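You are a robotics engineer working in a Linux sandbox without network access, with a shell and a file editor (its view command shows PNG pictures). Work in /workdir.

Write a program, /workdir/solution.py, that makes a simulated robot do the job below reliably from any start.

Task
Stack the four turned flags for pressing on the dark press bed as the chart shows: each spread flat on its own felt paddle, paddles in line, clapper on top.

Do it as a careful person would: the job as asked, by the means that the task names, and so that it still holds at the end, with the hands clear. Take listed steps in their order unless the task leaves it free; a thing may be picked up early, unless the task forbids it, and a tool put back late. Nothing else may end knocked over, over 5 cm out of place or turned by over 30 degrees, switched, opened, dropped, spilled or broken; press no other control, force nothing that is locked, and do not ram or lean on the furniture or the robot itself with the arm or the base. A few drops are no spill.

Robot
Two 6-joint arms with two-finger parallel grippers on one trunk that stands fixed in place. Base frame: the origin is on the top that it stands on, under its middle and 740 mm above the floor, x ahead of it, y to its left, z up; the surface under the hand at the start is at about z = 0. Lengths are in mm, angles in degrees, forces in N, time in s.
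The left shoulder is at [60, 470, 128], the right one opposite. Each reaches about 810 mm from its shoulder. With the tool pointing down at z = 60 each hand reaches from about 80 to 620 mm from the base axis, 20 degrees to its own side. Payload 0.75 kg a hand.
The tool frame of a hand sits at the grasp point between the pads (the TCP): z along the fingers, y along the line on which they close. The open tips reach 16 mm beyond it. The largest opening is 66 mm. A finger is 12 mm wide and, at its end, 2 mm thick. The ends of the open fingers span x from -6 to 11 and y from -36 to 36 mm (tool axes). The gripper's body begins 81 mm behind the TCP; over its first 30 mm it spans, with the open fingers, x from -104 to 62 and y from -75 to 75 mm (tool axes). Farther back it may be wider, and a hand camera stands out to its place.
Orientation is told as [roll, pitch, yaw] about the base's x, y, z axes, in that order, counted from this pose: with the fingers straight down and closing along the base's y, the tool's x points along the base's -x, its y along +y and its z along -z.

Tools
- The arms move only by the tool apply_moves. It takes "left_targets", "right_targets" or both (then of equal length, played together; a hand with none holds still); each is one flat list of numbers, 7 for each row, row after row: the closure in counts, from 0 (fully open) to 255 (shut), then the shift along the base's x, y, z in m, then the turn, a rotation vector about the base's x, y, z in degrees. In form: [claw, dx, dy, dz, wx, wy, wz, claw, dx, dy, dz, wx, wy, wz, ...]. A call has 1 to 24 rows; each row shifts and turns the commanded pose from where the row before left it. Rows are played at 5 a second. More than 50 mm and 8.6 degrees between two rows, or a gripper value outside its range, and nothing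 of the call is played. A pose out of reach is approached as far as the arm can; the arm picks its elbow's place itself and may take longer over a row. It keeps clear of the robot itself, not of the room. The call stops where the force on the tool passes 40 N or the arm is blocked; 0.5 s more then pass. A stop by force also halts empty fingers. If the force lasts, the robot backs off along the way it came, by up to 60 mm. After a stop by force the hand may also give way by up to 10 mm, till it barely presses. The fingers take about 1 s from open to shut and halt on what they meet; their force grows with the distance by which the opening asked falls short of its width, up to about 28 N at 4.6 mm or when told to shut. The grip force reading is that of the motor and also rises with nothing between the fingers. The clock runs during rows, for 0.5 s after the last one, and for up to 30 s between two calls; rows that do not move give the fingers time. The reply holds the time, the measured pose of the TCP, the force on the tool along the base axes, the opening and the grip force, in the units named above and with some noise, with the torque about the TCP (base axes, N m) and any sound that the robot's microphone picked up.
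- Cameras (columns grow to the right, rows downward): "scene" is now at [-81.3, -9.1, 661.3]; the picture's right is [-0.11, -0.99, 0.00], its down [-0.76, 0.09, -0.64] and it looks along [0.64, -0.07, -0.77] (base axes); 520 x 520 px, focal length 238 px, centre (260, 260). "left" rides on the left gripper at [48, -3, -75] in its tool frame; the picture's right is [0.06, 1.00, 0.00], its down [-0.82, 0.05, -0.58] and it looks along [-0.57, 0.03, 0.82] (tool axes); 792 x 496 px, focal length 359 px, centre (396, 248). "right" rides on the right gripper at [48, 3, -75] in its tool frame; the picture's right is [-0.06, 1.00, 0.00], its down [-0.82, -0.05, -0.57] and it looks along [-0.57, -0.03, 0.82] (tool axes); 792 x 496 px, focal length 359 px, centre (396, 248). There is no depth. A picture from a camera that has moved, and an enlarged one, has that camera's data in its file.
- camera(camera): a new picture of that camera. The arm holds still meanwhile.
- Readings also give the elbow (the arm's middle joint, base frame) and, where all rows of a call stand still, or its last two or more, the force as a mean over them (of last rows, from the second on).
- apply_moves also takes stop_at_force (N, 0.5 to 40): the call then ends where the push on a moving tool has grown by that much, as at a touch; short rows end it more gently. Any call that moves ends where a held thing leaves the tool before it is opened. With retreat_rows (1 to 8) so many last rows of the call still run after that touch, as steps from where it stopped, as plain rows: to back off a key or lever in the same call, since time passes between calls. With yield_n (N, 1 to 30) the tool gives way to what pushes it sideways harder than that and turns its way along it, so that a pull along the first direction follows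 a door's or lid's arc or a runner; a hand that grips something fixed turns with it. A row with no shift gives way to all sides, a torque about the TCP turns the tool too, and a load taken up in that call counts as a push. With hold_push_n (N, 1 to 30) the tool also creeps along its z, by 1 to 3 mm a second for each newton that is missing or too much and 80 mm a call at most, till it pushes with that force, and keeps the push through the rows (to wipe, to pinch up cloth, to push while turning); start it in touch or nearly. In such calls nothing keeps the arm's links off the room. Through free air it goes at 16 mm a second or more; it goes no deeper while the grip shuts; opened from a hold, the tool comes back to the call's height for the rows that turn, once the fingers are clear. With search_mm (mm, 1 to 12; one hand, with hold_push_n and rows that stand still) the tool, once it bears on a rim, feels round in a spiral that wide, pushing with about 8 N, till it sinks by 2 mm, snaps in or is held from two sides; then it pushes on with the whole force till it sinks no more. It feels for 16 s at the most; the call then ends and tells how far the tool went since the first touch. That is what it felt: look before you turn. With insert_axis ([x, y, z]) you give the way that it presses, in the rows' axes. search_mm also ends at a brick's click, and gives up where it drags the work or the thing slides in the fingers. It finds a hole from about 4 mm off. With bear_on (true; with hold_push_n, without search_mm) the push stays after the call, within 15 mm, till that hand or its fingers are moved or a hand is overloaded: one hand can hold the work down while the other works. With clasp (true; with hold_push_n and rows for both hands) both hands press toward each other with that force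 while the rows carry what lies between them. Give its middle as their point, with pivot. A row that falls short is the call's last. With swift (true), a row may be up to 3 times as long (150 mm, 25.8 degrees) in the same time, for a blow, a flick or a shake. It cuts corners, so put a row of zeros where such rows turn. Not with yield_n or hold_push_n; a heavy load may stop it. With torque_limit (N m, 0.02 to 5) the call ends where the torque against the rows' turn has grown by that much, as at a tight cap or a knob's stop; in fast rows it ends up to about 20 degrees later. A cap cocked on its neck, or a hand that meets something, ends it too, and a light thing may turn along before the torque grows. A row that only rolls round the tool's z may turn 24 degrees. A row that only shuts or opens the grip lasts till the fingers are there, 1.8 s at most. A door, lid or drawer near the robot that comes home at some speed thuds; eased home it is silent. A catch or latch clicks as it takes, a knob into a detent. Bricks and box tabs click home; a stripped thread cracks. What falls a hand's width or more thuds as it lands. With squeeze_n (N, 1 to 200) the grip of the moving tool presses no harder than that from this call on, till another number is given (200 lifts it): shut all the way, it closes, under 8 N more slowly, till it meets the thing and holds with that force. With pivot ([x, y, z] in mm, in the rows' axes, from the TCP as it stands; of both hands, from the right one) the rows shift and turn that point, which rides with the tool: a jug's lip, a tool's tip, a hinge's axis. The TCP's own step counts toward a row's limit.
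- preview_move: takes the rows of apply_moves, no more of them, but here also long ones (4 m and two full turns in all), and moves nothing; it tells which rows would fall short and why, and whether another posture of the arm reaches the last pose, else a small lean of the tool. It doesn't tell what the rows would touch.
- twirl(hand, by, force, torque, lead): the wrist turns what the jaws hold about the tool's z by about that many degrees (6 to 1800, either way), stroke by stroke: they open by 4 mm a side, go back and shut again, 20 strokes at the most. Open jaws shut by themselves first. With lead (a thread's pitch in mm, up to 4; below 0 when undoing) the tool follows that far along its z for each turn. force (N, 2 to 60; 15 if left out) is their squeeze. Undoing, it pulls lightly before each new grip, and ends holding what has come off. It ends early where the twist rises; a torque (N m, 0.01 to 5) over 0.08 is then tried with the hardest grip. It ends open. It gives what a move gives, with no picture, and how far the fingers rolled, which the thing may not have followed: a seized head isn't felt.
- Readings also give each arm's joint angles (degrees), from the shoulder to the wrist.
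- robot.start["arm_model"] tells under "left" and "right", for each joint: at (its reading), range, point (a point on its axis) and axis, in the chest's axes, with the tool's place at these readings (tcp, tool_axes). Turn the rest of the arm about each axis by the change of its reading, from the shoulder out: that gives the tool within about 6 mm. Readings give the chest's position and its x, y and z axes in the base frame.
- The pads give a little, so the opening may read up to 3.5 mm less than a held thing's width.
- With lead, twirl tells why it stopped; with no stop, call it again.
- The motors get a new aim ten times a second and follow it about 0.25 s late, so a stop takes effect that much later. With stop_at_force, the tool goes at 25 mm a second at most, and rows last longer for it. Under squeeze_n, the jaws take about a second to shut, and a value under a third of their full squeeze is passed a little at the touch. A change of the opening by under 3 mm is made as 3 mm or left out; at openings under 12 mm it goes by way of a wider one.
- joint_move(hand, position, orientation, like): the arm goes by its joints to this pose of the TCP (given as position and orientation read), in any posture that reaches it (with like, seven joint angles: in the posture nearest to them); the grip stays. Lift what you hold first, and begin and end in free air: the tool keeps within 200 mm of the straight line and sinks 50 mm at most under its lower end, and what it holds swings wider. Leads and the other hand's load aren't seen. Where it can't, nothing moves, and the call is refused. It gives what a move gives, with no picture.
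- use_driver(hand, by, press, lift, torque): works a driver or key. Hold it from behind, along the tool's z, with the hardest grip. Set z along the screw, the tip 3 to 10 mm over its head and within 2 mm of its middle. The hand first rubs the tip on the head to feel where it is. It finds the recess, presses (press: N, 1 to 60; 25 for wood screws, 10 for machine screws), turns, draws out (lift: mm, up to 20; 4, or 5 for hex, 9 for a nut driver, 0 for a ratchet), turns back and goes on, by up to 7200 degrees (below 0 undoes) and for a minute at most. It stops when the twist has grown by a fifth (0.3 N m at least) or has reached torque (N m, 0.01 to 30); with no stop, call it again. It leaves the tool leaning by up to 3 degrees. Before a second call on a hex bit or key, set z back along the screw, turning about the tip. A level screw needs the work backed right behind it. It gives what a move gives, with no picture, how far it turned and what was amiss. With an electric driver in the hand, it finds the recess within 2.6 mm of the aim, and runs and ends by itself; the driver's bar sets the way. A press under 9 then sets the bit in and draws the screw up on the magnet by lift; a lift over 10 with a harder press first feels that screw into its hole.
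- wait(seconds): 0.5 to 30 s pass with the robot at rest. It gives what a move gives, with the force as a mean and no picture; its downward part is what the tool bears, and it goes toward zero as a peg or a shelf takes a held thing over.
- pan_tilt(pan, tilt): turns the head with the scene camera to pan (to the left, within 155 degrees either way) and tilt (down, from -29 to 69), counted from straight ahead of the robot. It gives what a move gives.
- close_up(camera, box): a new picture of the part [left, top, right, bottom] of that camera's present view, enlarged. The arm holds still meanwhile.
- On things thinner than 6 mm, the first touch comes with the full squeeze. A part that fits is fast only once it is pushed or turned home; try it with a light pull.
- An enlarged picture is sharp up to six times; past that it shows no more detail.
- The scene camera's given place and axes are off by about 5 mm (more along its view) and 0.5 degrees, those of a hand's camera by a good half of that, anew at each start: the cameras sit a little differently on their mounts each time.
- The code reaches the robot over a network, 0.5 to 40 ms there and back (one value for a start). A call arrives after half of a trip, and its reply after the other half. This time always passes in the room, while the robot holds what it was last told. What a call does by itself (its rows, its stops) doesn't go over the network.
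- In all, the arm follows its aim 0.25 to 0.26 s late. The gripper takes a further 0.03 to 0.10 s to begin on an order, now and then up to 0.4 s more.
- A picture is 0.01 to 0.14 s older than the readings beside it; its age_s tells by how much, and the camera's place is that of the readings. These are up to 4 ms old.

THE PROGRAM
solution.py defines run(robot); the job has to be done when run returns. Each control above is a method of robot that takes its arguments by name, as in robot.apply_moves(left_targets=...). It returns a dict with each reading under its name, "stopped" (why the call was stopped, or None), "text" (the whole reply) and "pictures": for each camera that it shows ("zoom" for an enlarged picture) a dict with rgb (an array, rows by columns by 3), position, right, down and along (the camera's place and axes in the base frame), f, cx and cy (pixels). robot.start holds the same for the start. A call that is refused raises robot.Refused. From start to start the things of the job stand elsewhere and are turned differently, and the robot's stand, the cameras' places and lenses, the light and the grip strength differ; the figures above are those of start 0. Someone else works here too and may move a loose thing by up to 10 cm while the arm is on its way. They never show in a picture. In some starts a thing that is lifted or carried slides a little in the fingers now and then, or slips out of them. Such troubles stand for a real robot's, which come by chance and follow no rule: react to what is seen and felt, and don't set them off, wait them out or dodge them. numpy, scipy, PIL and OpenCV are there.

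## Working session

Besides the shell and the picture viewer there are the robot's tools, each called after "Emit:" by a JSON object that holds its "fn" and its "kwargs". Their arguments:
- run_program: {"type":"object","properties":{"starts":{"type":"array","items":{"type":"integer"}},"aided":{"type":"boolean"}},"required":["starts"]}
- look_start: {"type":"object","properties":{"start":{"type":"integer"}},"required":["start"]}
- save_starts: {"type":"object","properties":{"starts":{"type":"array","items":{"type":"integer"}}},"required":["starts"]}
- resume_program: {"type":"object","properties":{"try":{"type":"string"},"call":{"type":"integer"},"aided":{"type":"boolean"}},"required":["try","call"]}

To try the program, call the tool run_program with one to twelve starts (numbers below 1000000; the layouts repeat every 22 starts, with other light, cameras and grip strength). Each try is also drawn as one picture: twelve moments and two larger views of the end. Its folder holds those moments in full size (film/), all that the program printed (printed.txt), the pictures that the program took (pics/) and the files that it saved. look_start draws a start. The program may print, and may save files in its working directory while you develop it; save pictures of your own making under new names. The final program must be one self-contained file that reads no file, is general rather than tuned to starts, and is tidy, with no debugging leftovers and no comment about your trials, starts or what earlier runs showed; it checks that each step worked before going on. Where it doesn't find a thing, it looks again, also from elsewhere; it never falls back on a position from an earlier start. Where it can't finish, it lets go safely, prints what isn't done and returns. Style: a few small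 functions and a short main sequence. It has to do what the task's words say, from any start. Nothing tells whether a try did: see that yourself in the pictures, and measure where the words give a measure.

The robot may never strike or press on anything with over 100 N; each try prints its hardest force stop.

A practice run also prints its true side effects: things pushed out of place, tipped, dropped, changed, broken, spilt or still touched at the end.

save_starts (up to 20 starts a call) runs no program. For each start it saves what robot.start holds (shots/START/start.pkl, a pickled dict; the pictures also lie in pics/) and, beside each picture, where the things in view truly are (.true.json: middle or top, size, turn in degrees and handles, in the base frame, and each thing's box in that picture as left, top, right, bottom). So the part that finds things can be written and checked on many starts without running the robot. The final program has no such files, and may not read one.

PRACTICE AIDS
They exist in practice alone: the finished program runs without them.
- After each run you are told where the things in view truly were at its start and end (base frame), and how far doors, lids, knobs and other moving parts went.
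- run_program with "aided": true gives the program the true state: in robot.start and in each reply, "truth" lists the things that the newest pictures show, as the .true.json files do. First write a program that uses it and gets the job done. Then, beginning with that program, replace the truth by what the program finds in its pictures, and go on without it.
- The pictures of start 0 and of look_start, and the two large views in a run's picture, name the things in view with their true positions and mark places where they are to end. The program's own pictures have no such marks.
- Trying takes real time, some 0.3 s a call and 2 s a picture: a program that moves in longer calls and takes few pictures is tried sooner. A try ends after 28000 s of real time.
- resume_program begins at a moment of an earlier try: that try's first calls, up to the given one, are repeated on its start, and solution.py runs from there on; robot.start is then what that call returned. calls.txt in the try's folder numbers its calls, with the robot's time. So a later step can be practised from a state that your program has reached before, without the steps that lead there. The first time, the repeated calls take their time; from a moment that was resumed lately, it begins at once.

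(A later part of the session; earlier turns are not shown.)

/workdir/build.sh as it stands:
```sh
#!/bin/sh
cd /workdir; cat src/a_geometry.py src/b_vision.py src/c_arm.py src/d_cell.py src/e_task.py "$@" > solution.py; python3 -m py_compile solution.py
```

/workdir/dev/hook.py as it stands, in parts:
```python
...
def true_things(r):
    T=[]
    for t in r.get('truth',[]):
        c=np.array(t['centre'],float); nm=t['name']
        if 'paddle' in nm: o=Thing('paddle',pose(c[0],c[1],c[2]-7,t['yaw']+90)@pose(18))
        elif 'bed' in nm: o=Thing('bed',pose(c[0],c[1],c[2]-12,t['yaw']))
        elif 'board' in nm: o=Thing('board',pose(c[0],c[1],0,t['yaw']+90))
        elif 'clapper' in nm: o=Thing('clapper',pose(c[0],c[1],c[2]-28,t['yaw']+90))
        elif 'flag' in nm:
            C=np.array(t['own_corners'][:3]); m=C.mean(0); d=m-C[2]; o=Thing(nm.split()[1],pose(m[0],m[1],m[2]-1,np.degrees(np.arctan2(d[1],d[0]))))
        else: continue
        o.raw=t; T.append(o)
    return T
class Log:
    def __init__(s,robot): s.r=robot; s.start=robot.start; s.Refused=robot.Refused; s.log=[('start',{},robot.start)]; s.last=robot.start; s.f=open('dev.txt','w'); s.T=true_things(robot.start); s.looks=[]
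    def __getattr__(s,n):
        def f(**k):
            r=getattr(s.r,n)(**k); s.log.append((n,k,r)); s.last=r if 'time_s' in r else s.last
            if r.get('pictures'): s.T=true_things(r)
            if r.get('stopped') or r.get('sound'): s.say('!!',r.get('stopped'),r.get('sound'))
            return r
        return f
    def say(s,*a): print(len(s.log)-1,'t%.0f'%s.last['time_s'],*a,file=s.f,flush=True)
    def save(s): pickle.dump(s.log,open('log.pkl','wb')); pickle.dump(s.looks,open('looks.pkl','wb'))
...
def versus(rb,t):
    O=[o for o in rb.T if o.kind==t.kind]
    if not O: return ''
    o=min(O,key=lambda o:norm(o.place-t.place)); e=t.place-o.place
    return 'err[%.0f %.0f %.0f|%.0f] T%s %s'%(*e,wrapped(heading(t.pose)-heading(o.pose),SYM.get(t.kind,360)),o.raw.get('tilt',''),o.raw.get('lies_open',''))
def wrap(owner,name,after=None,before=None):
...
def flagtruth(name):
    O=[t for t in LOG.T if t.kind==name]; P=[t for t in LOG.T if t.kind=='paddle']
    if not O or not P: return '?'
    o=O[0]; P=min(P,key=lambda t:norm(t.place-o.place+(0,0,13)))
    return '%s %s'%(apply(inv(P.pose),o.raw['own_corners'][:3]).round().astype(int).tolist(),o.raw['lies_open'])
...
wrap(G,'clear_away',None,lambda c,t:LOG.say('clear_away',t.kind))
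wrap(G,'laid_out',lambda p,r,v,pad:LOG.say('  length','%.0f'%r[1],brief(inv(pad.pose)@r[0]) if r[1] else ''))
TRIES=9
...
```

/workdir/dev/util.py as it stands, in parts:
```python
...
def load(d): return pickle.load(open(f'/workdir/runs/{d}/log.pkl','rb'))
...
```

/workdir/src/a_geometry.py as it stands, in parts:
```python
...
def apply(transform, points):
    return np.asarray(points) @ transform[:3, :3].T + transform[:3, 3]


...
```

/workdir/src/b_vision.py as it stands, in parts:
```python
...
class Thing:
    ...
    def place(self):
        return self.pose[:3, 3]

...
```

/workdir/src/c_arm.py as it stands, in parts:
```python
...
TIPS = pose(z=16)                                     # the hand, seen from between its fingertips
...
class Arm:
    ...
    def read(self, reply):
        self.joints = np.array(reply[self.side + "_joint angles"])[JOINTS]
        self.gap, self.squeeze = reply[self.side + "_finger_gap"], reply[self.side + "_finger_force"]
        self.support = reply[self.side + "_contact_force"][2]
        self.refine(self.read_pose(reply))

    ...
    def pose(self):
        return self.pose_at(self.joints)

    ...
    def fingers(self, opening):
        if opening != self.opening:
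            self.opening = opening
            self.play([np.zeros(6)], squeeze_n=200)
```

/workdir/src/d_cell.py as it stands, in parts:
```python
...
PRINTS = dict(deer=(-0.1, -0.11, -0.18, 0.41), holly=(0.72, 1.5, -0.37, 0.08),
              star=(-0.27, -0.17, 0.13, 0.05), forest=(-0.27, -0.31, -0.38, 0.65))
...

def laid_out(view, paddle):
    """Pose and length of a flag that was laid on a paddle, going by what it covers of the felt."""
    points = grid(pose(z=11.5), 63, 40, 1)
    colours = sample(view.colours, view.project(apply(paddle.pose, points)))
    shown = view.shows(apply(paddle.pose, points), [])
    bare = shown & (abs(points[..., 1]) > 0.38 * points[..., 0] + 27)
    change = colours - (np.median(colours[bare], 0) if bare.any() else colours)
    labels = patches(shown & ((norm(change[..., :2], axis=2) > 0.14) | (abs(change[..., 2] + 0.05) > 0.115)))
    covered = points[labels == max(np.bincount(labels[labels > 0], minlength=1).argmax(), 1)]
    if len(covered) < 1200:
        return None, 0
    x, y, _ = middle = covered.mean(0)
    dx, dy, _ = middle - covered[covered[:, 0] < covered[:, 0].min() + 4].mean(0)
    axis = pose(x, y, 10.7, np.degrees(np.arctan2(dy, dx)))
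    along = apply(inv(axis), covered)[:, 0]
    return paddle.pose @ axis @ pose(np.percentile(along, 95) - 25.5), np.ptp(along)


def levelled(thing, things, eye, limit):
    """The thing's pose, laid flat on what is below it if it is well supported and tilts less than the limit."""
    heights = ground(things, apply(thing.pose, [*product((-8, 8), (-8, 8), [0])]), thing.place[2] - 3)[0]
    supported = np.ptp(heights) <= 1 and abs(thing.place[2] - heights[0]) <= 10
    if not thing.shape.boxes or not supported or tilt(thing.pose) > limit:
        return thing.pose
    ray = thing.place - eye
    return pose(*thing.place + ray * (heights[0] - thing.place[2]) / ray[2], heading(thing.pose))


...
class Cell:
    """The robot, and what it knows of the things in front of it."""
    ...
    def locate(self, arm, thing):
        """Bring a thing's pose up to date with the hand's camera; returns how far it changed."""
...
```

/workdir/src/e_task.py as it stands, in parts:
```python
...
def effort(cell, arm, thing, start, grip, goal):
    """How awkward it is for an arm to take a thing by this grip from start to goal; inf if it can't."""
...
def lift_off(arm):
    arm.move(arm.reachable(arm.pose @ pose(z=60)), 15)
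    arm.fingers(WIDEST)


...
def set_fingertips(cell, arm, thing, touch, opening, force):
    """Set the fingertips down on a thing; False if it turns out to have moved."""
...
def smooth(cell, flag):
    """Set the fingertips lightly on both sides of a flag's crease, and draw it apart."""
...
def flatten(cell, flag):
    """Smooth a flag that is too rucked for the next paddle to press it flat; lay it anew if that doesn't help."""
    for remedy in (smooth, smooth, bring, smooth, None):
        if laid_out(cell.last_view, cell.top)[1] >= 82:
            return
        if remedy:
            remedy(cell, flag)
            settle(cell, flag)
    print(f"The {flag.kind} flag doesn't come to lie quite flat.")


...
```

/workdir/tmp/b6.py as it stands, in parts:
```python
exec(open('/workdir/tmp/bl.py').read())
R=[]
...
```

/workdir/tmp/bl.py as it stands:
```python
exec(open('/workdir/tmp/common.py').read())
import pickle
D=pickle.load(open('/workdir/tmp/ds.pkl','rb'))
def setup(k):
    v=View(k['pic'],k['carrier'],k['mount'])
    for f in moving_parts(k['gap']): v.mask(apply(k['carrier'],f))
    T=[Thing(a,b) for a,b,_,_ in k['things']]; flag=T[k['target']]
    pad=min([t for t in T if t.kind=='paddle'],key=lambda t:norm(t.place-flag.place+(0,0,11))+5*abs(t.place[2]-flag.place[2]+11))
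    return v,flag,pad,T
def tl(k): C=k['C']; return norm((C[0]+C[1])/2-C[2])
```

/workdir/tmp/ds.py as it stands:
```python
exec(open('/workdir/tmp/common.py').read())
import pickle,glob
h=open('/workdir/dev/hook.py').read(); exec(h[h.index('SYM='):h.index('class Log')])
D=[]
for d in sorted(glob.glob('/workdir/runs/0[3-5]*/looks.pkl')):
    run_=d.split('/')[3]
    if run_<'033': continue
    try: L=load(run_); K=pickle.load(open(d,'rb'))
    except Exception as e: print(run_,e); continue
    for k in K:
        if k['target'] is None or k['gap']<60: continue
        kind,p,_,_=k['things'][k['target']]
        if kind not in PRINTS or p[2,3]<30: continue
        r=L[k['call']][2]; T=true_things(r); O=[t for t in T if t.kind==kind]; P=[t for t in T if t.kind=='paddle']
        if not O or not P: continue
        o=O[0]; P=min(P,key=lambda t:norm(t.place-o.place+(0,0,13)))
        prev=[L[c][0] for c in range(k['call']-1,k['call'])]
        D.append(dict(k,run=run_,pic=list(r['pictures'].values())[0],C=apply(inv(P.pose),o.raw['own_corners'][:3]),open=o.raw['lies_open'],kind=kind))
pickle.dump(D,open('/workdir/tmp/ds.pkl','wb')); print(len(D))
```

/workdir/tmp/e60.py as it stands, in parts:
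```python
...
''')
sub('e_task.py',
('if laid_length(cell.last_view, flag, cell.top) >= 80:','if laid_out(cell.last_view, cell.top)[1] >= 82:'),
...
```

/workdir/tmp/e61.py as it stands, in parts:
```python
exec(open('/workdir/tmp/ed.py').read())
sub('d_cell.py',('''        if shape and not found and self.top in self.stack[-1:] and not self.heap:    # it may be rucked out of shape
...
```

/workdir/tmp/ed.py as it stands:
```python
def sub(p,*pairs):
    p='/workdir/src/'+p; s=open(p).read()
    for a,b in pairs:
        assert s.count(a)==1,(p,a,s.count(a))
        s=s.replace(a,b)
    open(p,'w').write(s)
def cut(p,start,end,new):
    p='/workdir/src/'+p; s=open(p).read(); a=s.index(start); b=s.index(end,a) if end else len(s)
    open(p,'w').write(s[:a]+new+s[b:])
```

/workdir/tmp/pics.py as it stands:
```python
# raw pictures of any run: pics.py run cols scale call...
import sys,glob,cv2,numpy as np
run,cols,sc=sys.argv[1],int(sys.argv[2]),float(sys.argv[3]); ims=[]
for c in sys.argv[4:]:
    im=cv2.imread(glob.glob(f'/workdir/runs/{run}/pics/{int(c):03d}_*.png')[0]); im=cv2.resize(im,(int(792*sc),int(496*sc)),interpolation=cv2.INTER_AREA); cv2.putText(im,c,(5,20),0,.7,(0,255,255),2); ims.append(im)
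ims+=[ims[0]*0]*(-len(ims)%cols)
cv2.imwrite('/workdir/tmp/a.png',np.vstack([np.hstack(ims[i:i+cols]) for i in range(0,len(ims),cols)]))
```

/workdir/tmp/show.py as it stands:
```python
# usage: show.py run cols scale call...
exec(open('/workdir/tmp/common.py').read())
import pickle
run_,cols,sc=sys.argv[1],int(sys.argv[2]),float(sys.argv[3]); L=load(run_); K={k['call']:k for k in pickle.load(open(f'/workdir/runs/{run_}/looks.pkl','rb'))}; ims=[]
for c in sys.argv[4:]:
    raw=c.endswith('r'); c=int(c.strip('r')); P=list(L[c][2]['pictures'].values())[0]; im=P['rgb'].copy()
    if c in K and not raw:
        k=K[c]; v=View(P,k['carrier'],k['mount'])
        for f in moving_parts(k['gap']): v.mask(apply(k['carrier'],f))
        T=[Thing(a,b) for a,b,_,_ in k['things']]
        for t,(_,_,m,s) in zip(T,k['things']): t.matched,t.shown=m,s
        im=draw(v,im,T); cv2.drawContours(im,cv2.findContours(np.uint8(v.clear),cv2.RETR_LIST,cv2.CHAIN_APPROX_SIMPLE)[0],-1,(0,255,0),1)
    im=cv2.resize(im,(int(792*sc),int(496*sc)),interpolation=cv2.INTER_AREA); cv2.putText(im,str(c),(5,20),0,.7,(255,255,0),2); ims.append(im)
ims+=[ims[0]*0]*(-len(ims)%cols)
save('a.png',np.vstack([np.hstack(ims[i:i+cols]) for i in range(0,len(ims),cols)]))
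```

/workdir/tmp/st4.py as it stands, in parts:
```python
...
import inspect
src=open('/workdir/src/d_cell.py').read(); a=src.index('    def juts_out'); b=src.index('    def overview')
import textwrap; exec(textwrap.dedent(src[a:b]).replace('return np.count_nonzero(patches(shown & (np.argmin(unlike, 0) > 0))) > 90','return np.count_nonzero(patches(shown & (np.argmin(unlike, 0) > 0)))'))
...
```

```bash
cd /workdir && python3 tmp/show.py 057_start10010 2 0.8 207r 266r 282r 327r; python3 - <<'E'
import pickle,numpy as np
exec(open('/workdir/tmp/common.py').read())
h=open('/workdir/dev/hook.py').read(); exec(h[h.index('SYM='):h.index('class Log')])
L=load('057_start10010'); P=None
for i,(n,k,r) in enumerate(L):
    T=true_things(r) if r.get('truth') else []
    for t in T:
        if t.kind=='paddle' and abs(t.place[2]-61)<3: P=t
    for t in T:
        if t.kind=='star' and i>200 and P: print(i,apply(inv(P.pose),t.raw['own_corners'][:3]).round().tolist(),t.raw['lies_open'])
E
```

```text
201 [[-19.0, -37.0, 98.0], [-17.0, 17.0, 103.0], [-88.0, -14.0, 60.0]] 0.7
202 [[49.0, -28.0, 32.0], [51.0, 26.0, 37.0], [-32.0, -5.0, 12.0]] 0.74
203 [[45.0, -28.0, 21.0], [46.0, 26.0, 26.0], [-38.0, -5.0, 12.0]] 0.76
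204 [[48.0, -27.0, 28.0], [42.0, 32.0, 28.0], [-41.0, -4.0, 12.0]] 0.89
205 [[48.0, -27.0, 28.0], [42.0, 32.0, 28.0], [-41.0, -4.0, 12.0]] 0.89
206 [[48.0, -27.0, 28.0], [42.0, 32.0, 28.0], [-41.0, -4.0, 12.0]] 0.89
207 [[48.0, -27.0, 28.0], [42.0, 32.0, 28.0], [-41.0, -4.0, 12.0]] 0.89
208 [[48.0, -27.0, 28.0], [42.0, 32.0, 28.0], [-41.0, -4.0, 12.0]] 0.89
209 [[48.0, -27.0, 28.0], [42.0, 32.0, 28.0], [-41.0, -4.0, 12.0]] 0.89
210 [[48.0, -27.0, 28.0], [42.0, 32.0, 28.0], [-41.0, -4.0, 12.0]] 0.89
211 [[48.0, -27.0, 28.0], [42.0, 32.0, 28.0], [-41.0, -4.0, 12.0]] 0.89
212 [[48.0, -27.0, 28.0], [42.0, 32.0, 28.0], [-41.0, -4.0, 12.0]] 0.89
213 [[48.0, -27.0, 28.0], [42.0, 32.0, 28.0], [-41.0, -4.0, 12.0]] 0.89
214 [[48.0, -27.0, 28.0], [42.0, 32.0, 28.0], [-41.0, -4.0, 12.0]] 0.89
215 [[48.0, -27.0, 28.0], [42.0, 32.0, 28.0], [-41.0, -4.0, 12.0]] 0.89
216 [[48.0, -27.0, 28.0], [42.0, 32.0, 28.0], [-41.0, -4.0, 12.0]] 0.89
217 [[48.0, -27.0, 28.0], [42.0, 32.0, 28.0], [-41.0, -4.0, 12.0]] 0.89
218 [[89.0, -308.0, 27.0], [74.0, -251.0, 27.0], [-3.0, -299.0, 11.0]] 0.89
219 [[89.0, -308.0, 27.0], [74.0, -251.0, 27.0], [-3.0, -299.0, 11.0]] 0.89
220 [[48.0, -27.0, 28.0], [42.0, 32.0, 28.0], [-41.0, -4.0, 12.0]] 0.89
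221 [[48.0, -27.0, 28.0], [42.0, 32.0, 28.0], [-41.0, -4.0, 12.0]] 0.89
222 [[48.0, -27.0, 28.0], [42.0, 32.0, 28.0], [-41.0, -4.0, 12.0]] 0.89
223 [[48.0, -27.0, 28.0], [42.0, 32.0, 28.0], [-41.0, -4.0, 12.0]] 0.89
224 [[48.0, -27.0, 28.0], [42.0, 32.0, 28.0], [-41.0, -4.0, 12.0]] 0.89
225 [[48.0, -27.0, 28.0], [42.0, 32.0, 28.0], [-41.0, -4.0, 12.0]] 0.89
226 [[48.0, -27.0, 28.0], [42.0, 32.0, 28.0], [-41.0, -4.0, 12.0]] 0.89
227 [[48.0, -27.0, 28.0], [42.0, 32.0, 28.0], [-41.0, -4.0, 12.0]] 0.89
228 [[48.0, -27.0, 28.0], [42.0, 32.0, 28.0], [-41.0, -4.0, 12.0]] 0.89
229 [[48.0, -27.0, 28.0], [42.0, 32.0, 28.0], [-41.0, -4.0, 12.0]] 0.89
230 [[48.0, -27.0, 28.0], [42.0, 32.0, 28.0], [-41.0, -4.0, 12.0]] 0.89
231 [[48.0, -27.0, 28.0], [42.0, 32.0, 28.0], [-41.0, -4.0, 12.0]] 0.89
232 [[48.0, -27.0, 28.0], [42.0, 32.0, 28.0], [-41.0, -4.0, 12.0]] 0.88
233 [[48.0, -27.0, 28.0], [42.0, 32.0, 28.0], [-41.0, -4.0, 12.0]] 0.88
234 [[48.0, -27.0, 28.0], [42.0, 32.0, 28.0], [-41.0, -4.0, 12.0]] 0.88
235 [[48.0, -27.0, 28.0], [42.0, 32.0, 28.0], [-41.0, -4.0, 12.0]] 0.88
236 [[48.0, -27.0, 28.0], [42.0, 32.0, 28.0], [-41.0, -4.0, 12.0]] 0.88
237 [[48.0, -27.0, 28.0], [42.0, 32.0, 28.0], [-41.0, -4.0, 12.0]] 0.88
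238 [[48.0, -27.0, 28.0], [42.0, 32.0, 28.0], [-41.0, -4.0, 12.0]] 0.88
239 [[48.0, -27.0, 28.0], [42.0, 32.0, 28.0], [-41.0, -4.0, 12.0]] 0.88
240 [[48.0, -27.0, 28.0], [42.0, 32.0, 28.0], [-41.0, -4.0, 12.0]] 0.88
241 [[48.0, -27.0, 28.0], [42.0, 32.0, 28.0], [-41.0, -4.0, 12.0]] 0.88
242 [[48.0, -27.0, 28.0], [42.0, 32.0, 28.0], [-41.0, -4.0, 12.0]] 0.88
243 [[48.0, -27.0, 28.0], [42.0, 32.0, 28.0], [-41.0, -4.0, 12.0]] 0.88
244 [[48.0, -27.0, 28.0], [42.0, 32.0, 28.0], [-41.0, -4.0, 12.0]] 0.88
245 [[48.0, -27.0, 28.0], [42.0, 32.0, 28.0], [-41.0, -4.0, 12.0]] 0.88
246 [[48.0, -27.0, 28.0], [42.0, 32.0, 28.0], [-41.0, -4.0, 12.0]] 0.88
247 [[48.0, -27.0, 28.0], [42.0, 32.0, 28.0], [-41.0, -4.0, 12.0]] 0.88
248 [[48.0, -27.0, 28.0], [42.0, 32.0, 28.0], [-41.0, -4.0, 12.0]] 0.88
249 [[48.0, -27.0, 28.0], [42.0, 32.0, 28.0], [-41.0, -4.0, 12.0]] 0.88
250 [[48.0, -27.0, 28.0], [42.0, 32.0, 28.0], [-41.0, -4.0, 12.0]] 0.88
251 [[48.0, -27.0, 28.0], [42.0, 32.0, 28.0], [-41.0, -4.0, 12.0]] 0.88
252 [[48.0, -27.0, 28.0], [42.0, 32.0, 28.0], [-41.0, -4.0, 12.0]] 0.88
253 [[48.0, -27.0, 28.0], [42.0, 32.0, 28.0], [-41.0, -4.0, 12.0]] 0.88
254 [[48.0, -27.0, 23.0], [44.0, 30.0, 26.0], [-41.0, -5.0, 12.0]] 0.87
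255 [[48.0, -28.0, 22.0], [44.0, 30.0, 25.0], [-41.0, -5.0, 12.0]] 0.87
256 [[48.0, -28.0, 22.0], [44.0, 30.0, 25.0], [-41.0, -5.0, 12.0]] 0.87
257 [[48.0, -28.0, 19.0], [44.0, 29.0, 19.0], [-42.0, -8.0, 12.0]] 0.95
258 [[51.0, -26.0, 17.0], [46.0, 28.0, 15.0], [-43.0, -8.0, 12.0]] 0.93
259 [[51.0, -26.0, 15.0], [46.0, 28.0, 13.0], [-43.0, -8.0, 12.0]] 0.93
260 [[53.0, -26.0, 12.0], [46.0, 29.0, 13.0], [-43.0, -7.0, 12.0]] 0.97
261 [[53.0, -26.0, 12.0], [46.0, 29.0, 13.0], [-43.0, -7.0, 12.0]] 0.97
262 [[53.0, -26.0, 12.0], [46.0, 29.0, 13.0], [-43.0, -7.0, 12.0]] 0.97
263 [[52.0, -25.0, 15.0], [46.0, 27.0, 13.0], [-43.0, -8.0, 12.0]] 0.95
264 [[52.0, -25.0, 15.0], [46.0, 27.0, 13.0], [-43.0, -8.0, 12.0]] 0.95
265 [[52.0, -25.0, 15.0], [46.0, 27.0, 13.0], [-43.0, -8.0, 12.0]] 0.95
266 [[52.0, -25.0, 15.0], [46.0, 27.0, 13.0], [-43.0, -8.0, 12.0]] 0.95
267 [[52.0, -25.0, 15.0], [46.0, 27.0, 13.0], [-43.0, -8.0, 12.0]] 0.95
268 [[52.0, -25.0, 15.0], [46.0, 27.0, 13.0], [-43.0, -8.0, 12.0]] 0.95
269 [[52.0, -25.0, 15.0], [46.0, 27.0, 13.0], [-43.0, -8.0, 12.0]] 0.95
270 [[52.0, -25.0, 15.0], [46.0, 27.0, 13.0], [-43.0, -8.0, 12.0]] 0.95
271 [[52.0, -25.0, 15.0], [46.0, 27.0, 13.0], [-43.0, -8.0, 12.0]] 0.95
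272 [[52.0, -25.0, 15.0], [46.0, 27.0, 13.0], [-43.0, -8.0, 12.0]] 0.95
273 [[52.0, -25.0, 15.0], [46.0, 27.0, 13.0], [-43.0, -8.0, 12.0]] 0.95
274 [[52.0, -25.0, 15.0], [46.0, 27.0, 13.0], [-43.0, -8.0, 12.0]] 0.95
275 [[53.0, -26.0, 13.0], [46.0, 28.0, 13.0], [-43.0, -7.0, 12.0]] 0.95
276 [[53.0, -25.0, 12.0], [46.0, 29.0, 14.0], [-43.0, -7.0, 12.0]] 0.96
277 [[55.0, -23.0, 12.0], [47.0, 29.0, 13.0], [-42.0, -7.0, 13.0]] 0.97
278 [[62.0, -21.0, 12.0], [53.0, 30.0, 14.0], [-35.0, -7.0, 12.0]] 0.96
279 [[81.0, -20.0, 11.0], [72.0, 32.0, 14.0], [-16.0, -7.0, 12.0]] 0.93
280 [[83.0, -20.0, 13.0], [75.0, 29.0, 13.0], [-13.0, -8.0, 12.0]] 0.92
281 [[83.0, -20.0, 13.0], [75.0, 29.0, 13.0], [-13.0, -8.0, 12.0]] 0.92
282 [[83.0, -20.0, 13.0], [75.0, 29.0, 13.0], [-13.0, -8.0, 12.0]] 0.92
283 [[83.0, -20.0, 13.0], [75.0, 29.0, 13.0], [-13.0, -8.0, 12.0]] 0.92
284 [[83.0, -20.0, 13.0], [75.0, 29.0, 13.0], [-13.0, -8.0, 12.0]] 0.92
285 [[83.0, -20.0, 13.0], [75.0, 29.0, 13.0], [-13.0, -8.0, 12.0]] 0.92
286 [[83.0, -20.0, 13.0], [75.0, 29.0, 13.0], [-13.0, -8.0, 12.0]] 0.92
287 [[83.0, -20.0, 13.0], [75.0, 29.0, 13.0], [-13.0, -8.0, 12.0]] 0.92
288 [[83.0, -20.0, 13.0], [75.0, 29.0, 13.0], [-13.0, -8.0, 12.0]] 0.92
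289 [[83.0, -20.0, 13.0], [75.0, 29.0, 13.0], [-13.0, -8.0, 12.0]] 0.92
290 [[83.0, -20.0, 13.0], [75.0, 29.0, 13.0], [-13.0, -8.0, 12.0]] 0.92
291 [[83.0, -20.0, 13.0], [75.0, 29.0, 13.0], [-13.0, -8.0, 12.0]] 0.92
292 [[83.0, -20.0, 13.0], [75.0, 29.0, 13.0], [-13.0, -8.0, 12.0]] 0.92
293 [[83.0, -20.0, 13.0], [75.0, 29.0, 13.0], [-13.0, -8.0, 12.0]] 0.92
294 [[83.0, -20.0, 13.0], [75.0, 29.0, 13.0], [-13.0, -8.0, 12.0]] 0.92
295 [[83.0, -20.0, 13.0], [75.0, 29.0, 13.0], [-13.0, -8.0, 12.0]] 0.92
296 [[83.0, -20.0, 13.0], [75.0, 29.0, 13.0], [-13.0, -8.0, 12.0]] 0.92
297 [[83.0, -20.0, 13.0], [75.0, 29.0, 13.0], [-13.0, -8.0, 12.0]] 0.92
298 [[83.0, -20.0, 13.0], [75.0, 29.0, 13.0], [-13.0, -8.0, 12.0]] 0.92
299 [[83.0, -20.0, 13.0], [75.0, 29.0, 13.0], [-13.0, -8.0, 12.0]] 0.92
300 [[83.0, -20.0, 13.0], [75.0, 29.0, 13.0], [-13.0, -8.0, 12.0]] 0.92
301 [[83.0, -20.0, 13.0], [75.0, 29.0, 13.0], [-13.0, -8.0, 12.0]] 0.92
302 [[83.0, -20.0, 13.0], [75.0, 29.0, 13.0], [-13.0, -8.0, 12.0]] 0.92
303 [[83.0, -20.0, 13.0], [75.0, 29.0, 13.0], [-13.0, -8.0, 12.0]] 0.92
304 [[83.0, -20.0, 13.0], [75.0, 29.0, 13.0], [-13.0, -8.0, 12.0]] 0.92
305 [[83.0, -20.0, 13.0], [75.0, 29.0, 13.0], [-13.0, -8.0, 12.0]] 0.92
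306 [[83.0, -20.0, 13.0], [75.0, 29.0, 13.0], [-13.0, -8.0, 12.0]] 0.92
307 [[83.0, -20.0, 13.0], [75.0, 29.0, 13.0], [-13.0, -8.0, 12.0]] 0.92
308 [[83.0, -20.0, 13.0], [75.0, 29.0, 13.0], [-13.0, -8.0, 12.0]] 0.92
309 [[83.0, -20.0, 13.0], [75.0, 29.0, 13.0], [-13.0, -8.0, 12.0]] 0.92
310 [[83.0, -20.0, 13.0], [75.0, 29.0, 13.0], [-13.0, -8.0, 12.0]] 0.92
311 [[83.0, -20.0, 13.0], [75.0, 29.0, 13.0], [-13.0, -8.0, 12.0]] 0.92
312 [[83.0, -20.0, 13.0], [75.0, 29.0, 13.0], [-13.0, -8.0, 12.0]] 0.92
313 [[83.0, -20.0, 13.0], [75.0, 29.0, 13.0], [-13.0, -8.0, 12.0]] 0.92
314 [[83.0, -20.0, 13.0], [75.0, 29.0, 13.0], [-13.0, -8.0, 12.0]] 0.92
315 [[83.0, -20.0, 13.0], [75.0, 29.0, 13.0], [-13.0, -8.0, 12.0]] 0.92
316 [[83.0, -20.0, 13.0], [75.0, 29.0, 13.0], [-13.0, -8.0, 12.0]] 0.92
317 [[83.0, -20.0, 13.0], [75.0, 29.0, 13.0], [-13.0, -8.0, 12.0]] 0.92
318 [[83.0, -20.0, 13.0], [75.0, 29.0, 13.0], [-13.0, -8.0, 12.0]] 0.92
319 [[83.0, -20.0, 13.0], [75.0, 29.0, 13.0], [-13.0, -8.0, 12.0]] 0.92
320 [[83.0, -20.0, 13.0], [75.0, 29.0, 13.0], [-13.0, -8.0, 12.0]] 0.92
321 [[83.0, -19.0, 8.0], [75.0, 29.0, 15.0], [-14.0, -7.0, 12.0]] 0.92
322 [[84.0, -18.0, 8.0], [76.0, 30.0, 15.0], [-14.0, -7.0, 13.0]] 0.92
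323 [[84.0, -18.0, 8.0], [76.0, 30.0, 15.0], [-14.0, -7.0, 13.0]] 0.92
324 [[84.0, -18.0, 8.0], [76.0, 30.0, 16.0], [-14.0, -7.0, 12.0]] 0.92
325 [[84.0, -18.0, 8.0], [76.0, 30.0, 16.0], [-14.0, -7.0, 12.0]] 0.92
326 [[84.0, -18.0, 8.0], [76.0, 30.0, 16.0], [-14.0, -7.0, 12.0]] 0.92
327 [[84.0, -18.0, 8.0], [76.0, 30.0, 16.0], [-14.0, -7.0, 12.0]] 0.92
328 [[84.0, -18.0, 8.0], [76.0, 30.0, 16.0], [-14.0, -7.0, 12.0]] 0.92
329 [[84.0, -18.0, 8.0], [76.0, 30.0, 16.0], [-14.0, -7.0, 12.0]] 0.92
332 [[84.0, -18.0, 8.0], [76.0, 30.0, 16.0], [-14.0, -7.0, 12.0]] 0.92
333 [[84.0, -18.0, 8.0], [76.0, 30.0, 16.0], [-14.0, -7.0, 12.0]] 0.92
```

View /workdir/tmp/a.png

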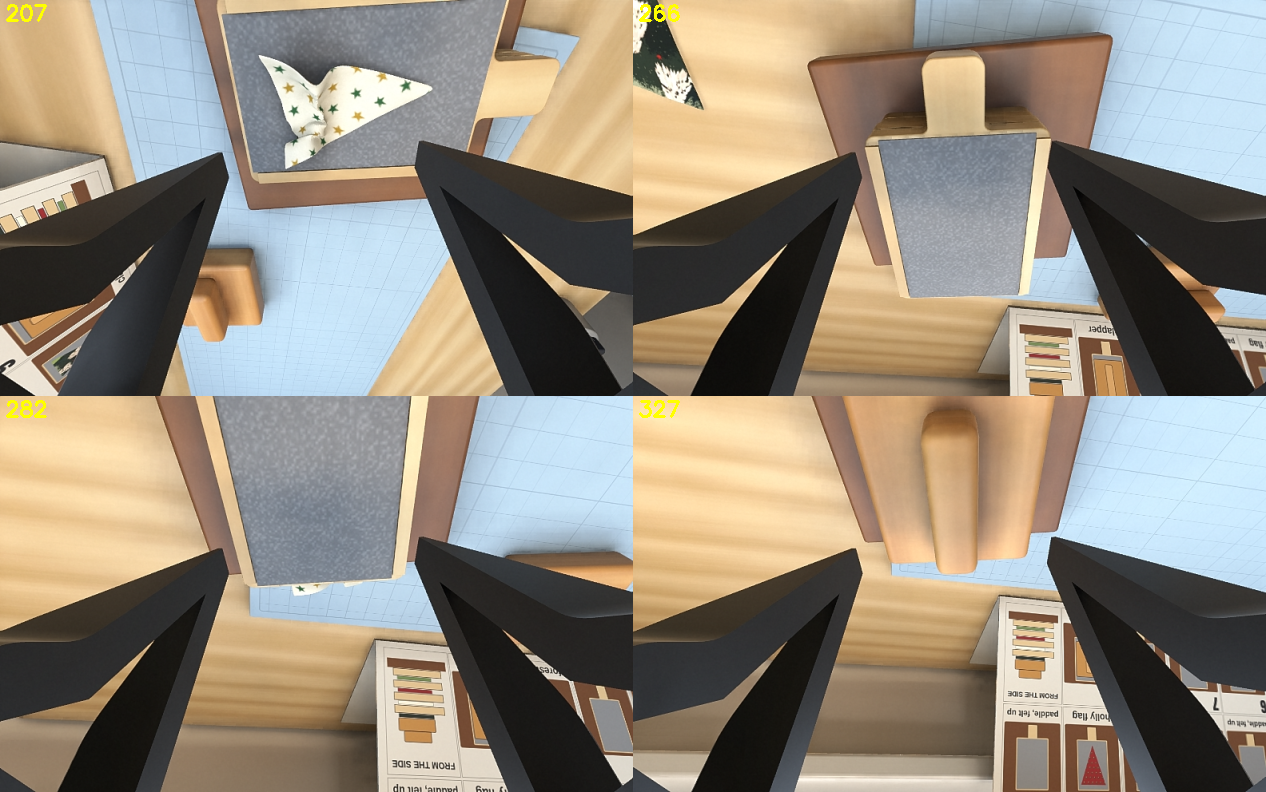

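```bash
cd /workdir && sed -i "s/if run_<'033': continue/if run_<'050': continue/; s#tmp/ds.pkl#tmp/ds2.pkl#" tmp/ds.py && python3 tmp/ds.py && cat > tmp/b7.py <<'E'
exec(open('/workdir/tmp/bl.py').read().replace('ds.pkl','ds2.pkl'))
import inspect
s=open('/workdir/src/d_cell.py').read(); s=s[s.index('def laid_out'):s.index('def levelled')].replace('np.ptp(along)','np.ptp(along),len(covered),np.ptp(apply(inv(axis), covered)[:, 1])'); exec(s)
R=[]; seen=set()
for i,k in enumerate(D):
    v,flag,pad,T=setup(k); C=k['C']; m=(C[0]+C[1])/2; d=m-C[2]; th=np.degrees(np.arctan2(d[1],d[0]))
    key=(k['run'],k['kind'],tuple(C.round().ravel()))
    if key in seen or abs(th)>45 or abs(m[2]-12)>22 or abs(m[1])>25 or k['carrier'][2,3]-flag.place[2]<60: continue
    seen.add(key); r=laid_out(v,pad)
    if r[0] is None: continue
    R.append((*r[1:],tl(k),norm(C[0]-C[1]),k['open']*100,C[:,2].max(),i))
R=np.array(R); print(len(R)); print(np.percentile(R[:,:7],(0,5,10,25,50,90,100),axis=0))
print('L A W | trueL trueW open zmax')
for r in R[np.argsort(R[:,1])][:22]: k=D[int(r[-1])]; print(k['run'],k['call'],k['kind'],r[:-1].round())
print()
for r in R[np.argsort(R[:,4])][:8]: k=D[int(r[-1])]; print(k['run'],k['call'],k['kind'],r[:-1].round())
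E
python3 tmp/b7.py
```

```text
254
210
[[  62.2 2329.    55.4   26.6   26.2   76.    13. ]
 [  81.7 2833.3   64.5   83.5   64.8   91.5   13. ]
 [  83.3 2968.5   67.6   84.1   67.4   95.    13. ]
 [  86.4 3127.2   71.1   87.5   71.3  100.    14. ]
 [  90.1 3353.5   72.4   92.1   73.1  100.    14. ]
 [  93.8 3651.3   74.5   95.2   74.5  100.    23. ]
 [  98.7 4108.    76.7  100.1   75.7  100.    29. ]]
L A W | trueL trueW open zmax
050_start46 255 star [  62. 2329.   63.   27.   67.   76.   13.]
050_start46 208 star [  77. 2391.   69.   79.   65.   79.   14.]
053_start62 70 deer [  80. 2589.   71.   84.   69.   89.   15.]
055_start6105 260 forest [  73. 2602.   75.   76.   74.   87.   14.]
057_start10010 207 star [  86. 2738.   62.   88.   59.   89.   28.]
053_start73 273 forest [  88. 2764.   61.   88.   62.   85.   29.]
050_start45 391 star [  91. 2775.   61.   86.   61.   89.   20.]
050_start45 158 deer [  91. 2781.   55.   89.   26.   81.   15.]
057_start10565 284 forest [  92. 2801.   62.   89.   69.   97.   22.]
050_start45 70 deer [  84. 2826.   70.   84.   71.   92.   19.]
053_start60 70 deer [  85. 2832.   70.   84.   70.   93.   19.]
056_start9304 74 deer [  81. 2835.   75.   74.   75.   87.   16.]
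057_start11231 264 forest [  87. 2882.   70.   88.   67.   95.   23.]
051_start55 261 forest [  84. 2897.   73.   84.   72.   95.   14.]
051_start46 303 forest [  82. 2899.   69.   86.   67.   97.   18.]
050_start44 293 forest [  85. 2920.   72.   84.   73.  100.   17.]
053_start60 291 forest [  88. 2926.   65.   90.   68.  100.   22.]
050_start45 489 forest [  82. 2938.   74.   85.   70.   95.   25.]
055_start1003 311 forest [  89. 2961.   71.   89.   71.  100.   27.]
057_start10232 58 deer [  82. 2961.   75.   83.   73.   96.   13.]
056_start9001 54 deer [  81. 2964.   76.   84.   73.   99.   13.]
051_start56 56 deer [  80. 2969.   75.   83.   73.   92.   13.]

050_start45 158 deer [  91. 2781.   55.   89.   26.   81.   15.]
057_start10121 234 star [  97. 3204.   60.   96.   52.   99.   26.]
053_start67 69 deer [  96. 3288.   58.  100.   56.  100.   18.]
057_start10010 207 star [  86. 2738.   62.   88.   59.   89.   28.]
057_start10454 68 deer [  94. 3375.   64.   98.   60.  100.   23.]
050_start45 391 star [  91. 2775.   61.   86.   61.   89.   20.]
056_start1003 307 forest [  96. 3421.   67.   97.   61.  100.   27.]
056_start1003 230 star [  95. 3283.   61.   96.   62.  100.   22.]
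```

```bash
cd /workdir && cat tmp/mkres.py | cut -c1-220; sed -n 205,208p runs/057_start10010/calls.txt; grep -n "def run" -A3 dev/e18.py | cut -c1-100 | head -5
```

```text
# state of the cell at a call of an earlier try, for resume_program
exec(open('/workdir/tmp/common.py').read())
import pickle
r,call=sys.argv[1],int(sys.argv[2]); L=load(r); K=pickle.load(open(f'/workdir/runs/{r}/looks.pkl','rb')); c=Cell(Fake(L)); c.survey()
k=[k for k in K if k['call']<=call][-1]; n=0
for l in open(f'/workdir/runs/{r}/dev.txt'):
    w=l.split()
    if len(w)>4 and w[2] in('DONE','survey') and int(w[0])<=call: n=int(w[4])
S={k_:v for k_,v in L[0][2].items()}
pickle.dump(dict(start=S,things=k['things'],n=n,cam=c.scene_camera,tiles=c.tiles),open('/workdir/tmp/res.pkl','wb'))
print(r,call,n,[t[0] for t in k['things']])
open('/workdir/dev/e18.py','w').write('import base64,zlib\nSTATE=%r\n'%__import__('base64').b64encode(__import__('zlib').compress(open('/workdir/tmp/res.pkl','rb').read()))+'''
S=pickle.loads(zlib.decompress(base64.b64decode(STATE))); _init=Cell.__init__
def init(c,robot):
    robot.start=S['start']; _init(c,robot); r=robot.wait(seconds=0.5)
    for a in (c.left,c.right): a.read(r); a.forget_aim(); a.opening=66 if a.gap>60 else a.gap
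    T=[Thing(a,b,CREASED[a] if a in PRINTS and b[2,3]>30 else None) for a,b,_,_ in S['things']]
    c.board,c.bed,c.stack,c.loose=T[0],T[1],T[2:2+S['n']],T[2+S['n']:]
    if S['n'] and T[1+S['n']].kind!=LAYERS[S['n']-1]: print('ORDER?')
    c.pinched={t.kind for t in c.stack if t.kind in PRINTS}; c.scene_camera,c.tiles,c.bed_pushed=S['cam'],S['tiles'],42
Cell.__init__=init
''')
205 272.6 s apply_moves
206 273.8 s apply_moves
207 273.8 s camera
208 278.9 s apply_moves
```

```bash
cd /workdir && cat > dev/e19.py <<'E'

def _run(robot):
    c=Cell(robot); T=c.stack+c.loose
    flag=max([t for t in T if t.kind in PRINTS],key=lambda t:t.place[2])
    c.stack=sorted([t for t in T if t is not flag and t.place[2]>30],key=lambda t:t.place[2]); c.loose=[t for t in T if t not in c.stack]; c.pinched.add(flag.kind)
    c.locate(c.right,flag); print('before',flagtruth(flag.kind))
    for v in VARIANTS:
        if v=='A': smooth(c,flag)
        else:
            g=min((pose(17,yaw=t)@TIPS for t in (0,180)),key=lambda g:effort(c,c.right,flag,flag.pose,g,flag.pose))
            if set_fingertips(c,c.right,flag,g,28,2):
                c.right.fingers(46); lift_off(c.right); c.locate(c.right,flag)
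        print(v,flagtruth(flag.kind),laid_out(c.last_view,c.top)[1])
VARIANTS='AA'
E
python3 tmp/mkres.py 057_start10010 207 && ./build.sh dev/hook.py dev/e18.py dev/e19.py
```

```text
057_start10010 207 6 ['board', 'bed', 'paddle', 'deer', 'paddle', 'holly', 'paddle', 'paddle', 'clapper', 'star', 'forest']
```

Emit:
{"fn": "resume_program", "kwargs": {"try": "057_start10010", "call": 207, "aided": true}}

```text
start 10010: the program ran to its end; ended at 304 s after 35 calls; force stops 0; side effects: none; picture: runs/058_start10010/film.png
truly, at the start (base frame, mm): felt paddle middle [276.0, -47.0, 19.0], turned -91.0 degrees; felt paddle middle [279.0, 83.0, 19.0], turned -91.0 degrees; felt paddle middle [281.0, 212.0, 19.0], turned -91.0 degrees; felt paddle middle [266.0, 360.0, 19.0], turned -91.0 degrees; turned deer flag middle [394.0, -505.0, 1.0], its own corners [[420.0, -543.0, 1.0], [420.0, -467.0, 1.0], [320.0, -505.0, 1.0], [320.0, -505.0, 1.0]], 100% lying open; turned holly flag middle [267.0, -397.0, 1.0], its own corners [[291.0, -435.0, 1.0], [294.0, -360.0, 1.0], [193.0, -393.0, 0.0], [193.0, -393.0, 0.0]], 100% lying open; turned star flag middle [395.0, -394.0, 1.0], its own corners [[422.0, -432.0, 1.0], [420.0, -356.0, 1.0], [322.0, -394.0, 0.0], [322.0, -394.0, 0.0]], 100% lying open; turned forest flag middle [259.0, -521.0, 1.0], its own corners [[272.0, -565.0, 1.0], [295.0, -493.0, 1.0], [189.0, -500.0, 0.0], [189.0, -500.0, 0.0]], 100% lying open; wooden clapper middle [428.0, -49.0, 40.0], turned -172.0 degrees; dark press bed middle [319.0, -324.0, 22.0], turned 22.0 degrees
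truly, at the end (base frame, mm): felt paddle middle [309.0, -289.0, 41.0], turned -80.0 degrees; felt paddle middle [307.0, -289.0, 55.0], turned -80.0 degrees; felt paddle middle [305.0, -290.0, 68.0], turned -80.0 degrees; felt paddle middle [266.0, 361.0, 19.0], turned -91.0 degrees; turned star flag middle [342.0, -283.0, 75.0], its own corners [[379.0, -310.0, 74.0], [354.0, -241.0, 79.0], [273.0, -304.0, 74.0], [273.0, -304.0, 74.0]], 100% lying open; turned forest flag middle [259.0, -521.0, 1.0], its own corners [[272.0, -565.0, 1.0], [295.0, -493.0, 1.0], [189.0, -500.0, 0.0], [189.0, -500.0, 0.0]], 100% lying open; wooden clapper middle [428.0, -48.0, 40.0], turned -172.0 degrees; dark press bed middle [316.0, -283.0, 23.0], turned 12.0 degrees; blue project board middle [338.0, 48.0, 6.0], turned -91.0 degrees; pressing chart middle [624.0, 16.0, 133.0], turned -92.0 degrees
ORDER?
before [[48, -27, 28], [42, 32, 28], [-41, -4, 12]] 0.89
A [[50, -32, 19], [39, 39, 20], [-51, -8, 12]] 1.0 93.76822060587578
A [[51, -33, 13], [39, 40, 18], [-52, -8, 13]] 1.0 94.76480238476766
```

```bash
cd /workdir && cat > tmp/e62.py <<'E'
exec(open('/workdir/tmp/ed.py').read())
sub('d_cell.py',('''"""Pose and length of a flag that was laid on a paddle, going by what it covers of the felt."""''','''"""The pose of a flag laid on a paddle and how far it is spread (1 is fully), by what it covers of the felt."""'''),
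('''pose(np.percentile(along, 95) - 25.5), np.ptp(along)''','''pose(np.percentile(along, 95) - 25.5), min(np.ptp(along) / 100, len(covered) / 3550)'''))
sub('e_task.py',('''    for remedy in (smooth, smooth, bring, smooth, None):
        if laid_out(cell.last_view, cell.top)[1] >= 82:''','''    for enough, remedy in ((0.82, smooth), (0.8, smooth), (0.76, bring), (0.8, smooth), (0.76, None)):
        if laid_out(cell.last_view, cell.top)[1] >= enough:'''))
E
python3 tmp/e62.py; sed -i "s/LOG.say('  length','%.0f'%r\[1\]/LOG.say('  length','%.0f'%(100*r[1])/" dev/hook.py
for r in runs/05[0-7]_start{8,30,52,74}; do [ -f $r/dev.txt ] && { echo $r; grep -E "slide |move_rigid left" $r/dev.txt | cut -c1-140; }; done; cat tmp/eff.py | head -30; python3 tmp/pics.py 057_start10898 1 1.6 0; ls runs/057_start10898/pics | head -12
```

```text
runs/051_start52
106 t135 move_rigid left paddle (267 253 12|-170 t0.0) grip (-82 0 19|0 t0.0) to (282 0 12|0 t0.0)
187 t234 move_rigid left paddle (211 426 12|-103 t0.0) grip (-82 0 19|0 t0.0) to (238 0 12|180 t0.0)
# why effort is infinite: eff.py run call kind nstack [startrun]
exec(open('/workdir/tmp/common.py').read())
import pickle
r,call,kind,n=sys.argv[1],int(sys.argv[2]),sys.argv[3],int(sys.argv[4]); L=load(sys.argv[5] if len(sys.argv)>5 else r); K=pickle.load(open(f'/workdir/runs/{r}/looks.pkl','rb'))
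c=Cell(Fake(L)); k=[k for k in K if k['call']<=call][-1]; T=[Thing(a,b) for a,b,_,_ in k['things']]
c.board,c.bed,c.stack,c.loose=T[0],T[1],T[2:2+n],T[2+n:]
t=[x for x in c.loose if x.kind==kind][0]; arm=c.right; print(t.place,heading(t.pose))
for goal in seats(c,kind):
  for grip in grips(t,0):
    start=t.pose; gap=PINCH
    hands=[w@grip for w in (start,goal,*carrying(c,t,start,goal))]
    J=[arm.joints_for(h,COMFORT) for h in hands+[h@pose(z=HOVER) for h in hands[:2]]]
    print([None if j is None else j.round().astype(int).tolist() for j in J],[has_room(c,t,h,gap) for h in hands[:2]],effort(c,arm,t,start,grip,goal))
print(arm.limits.T)
000_left.json
000_left.png
000_right.json
000_right.png
000_scene.json
000_scene.png
004_scene.json
004_scene.png
005_zoom.json
005_zoom.png
006_zoom.json
006_zoom.png
```

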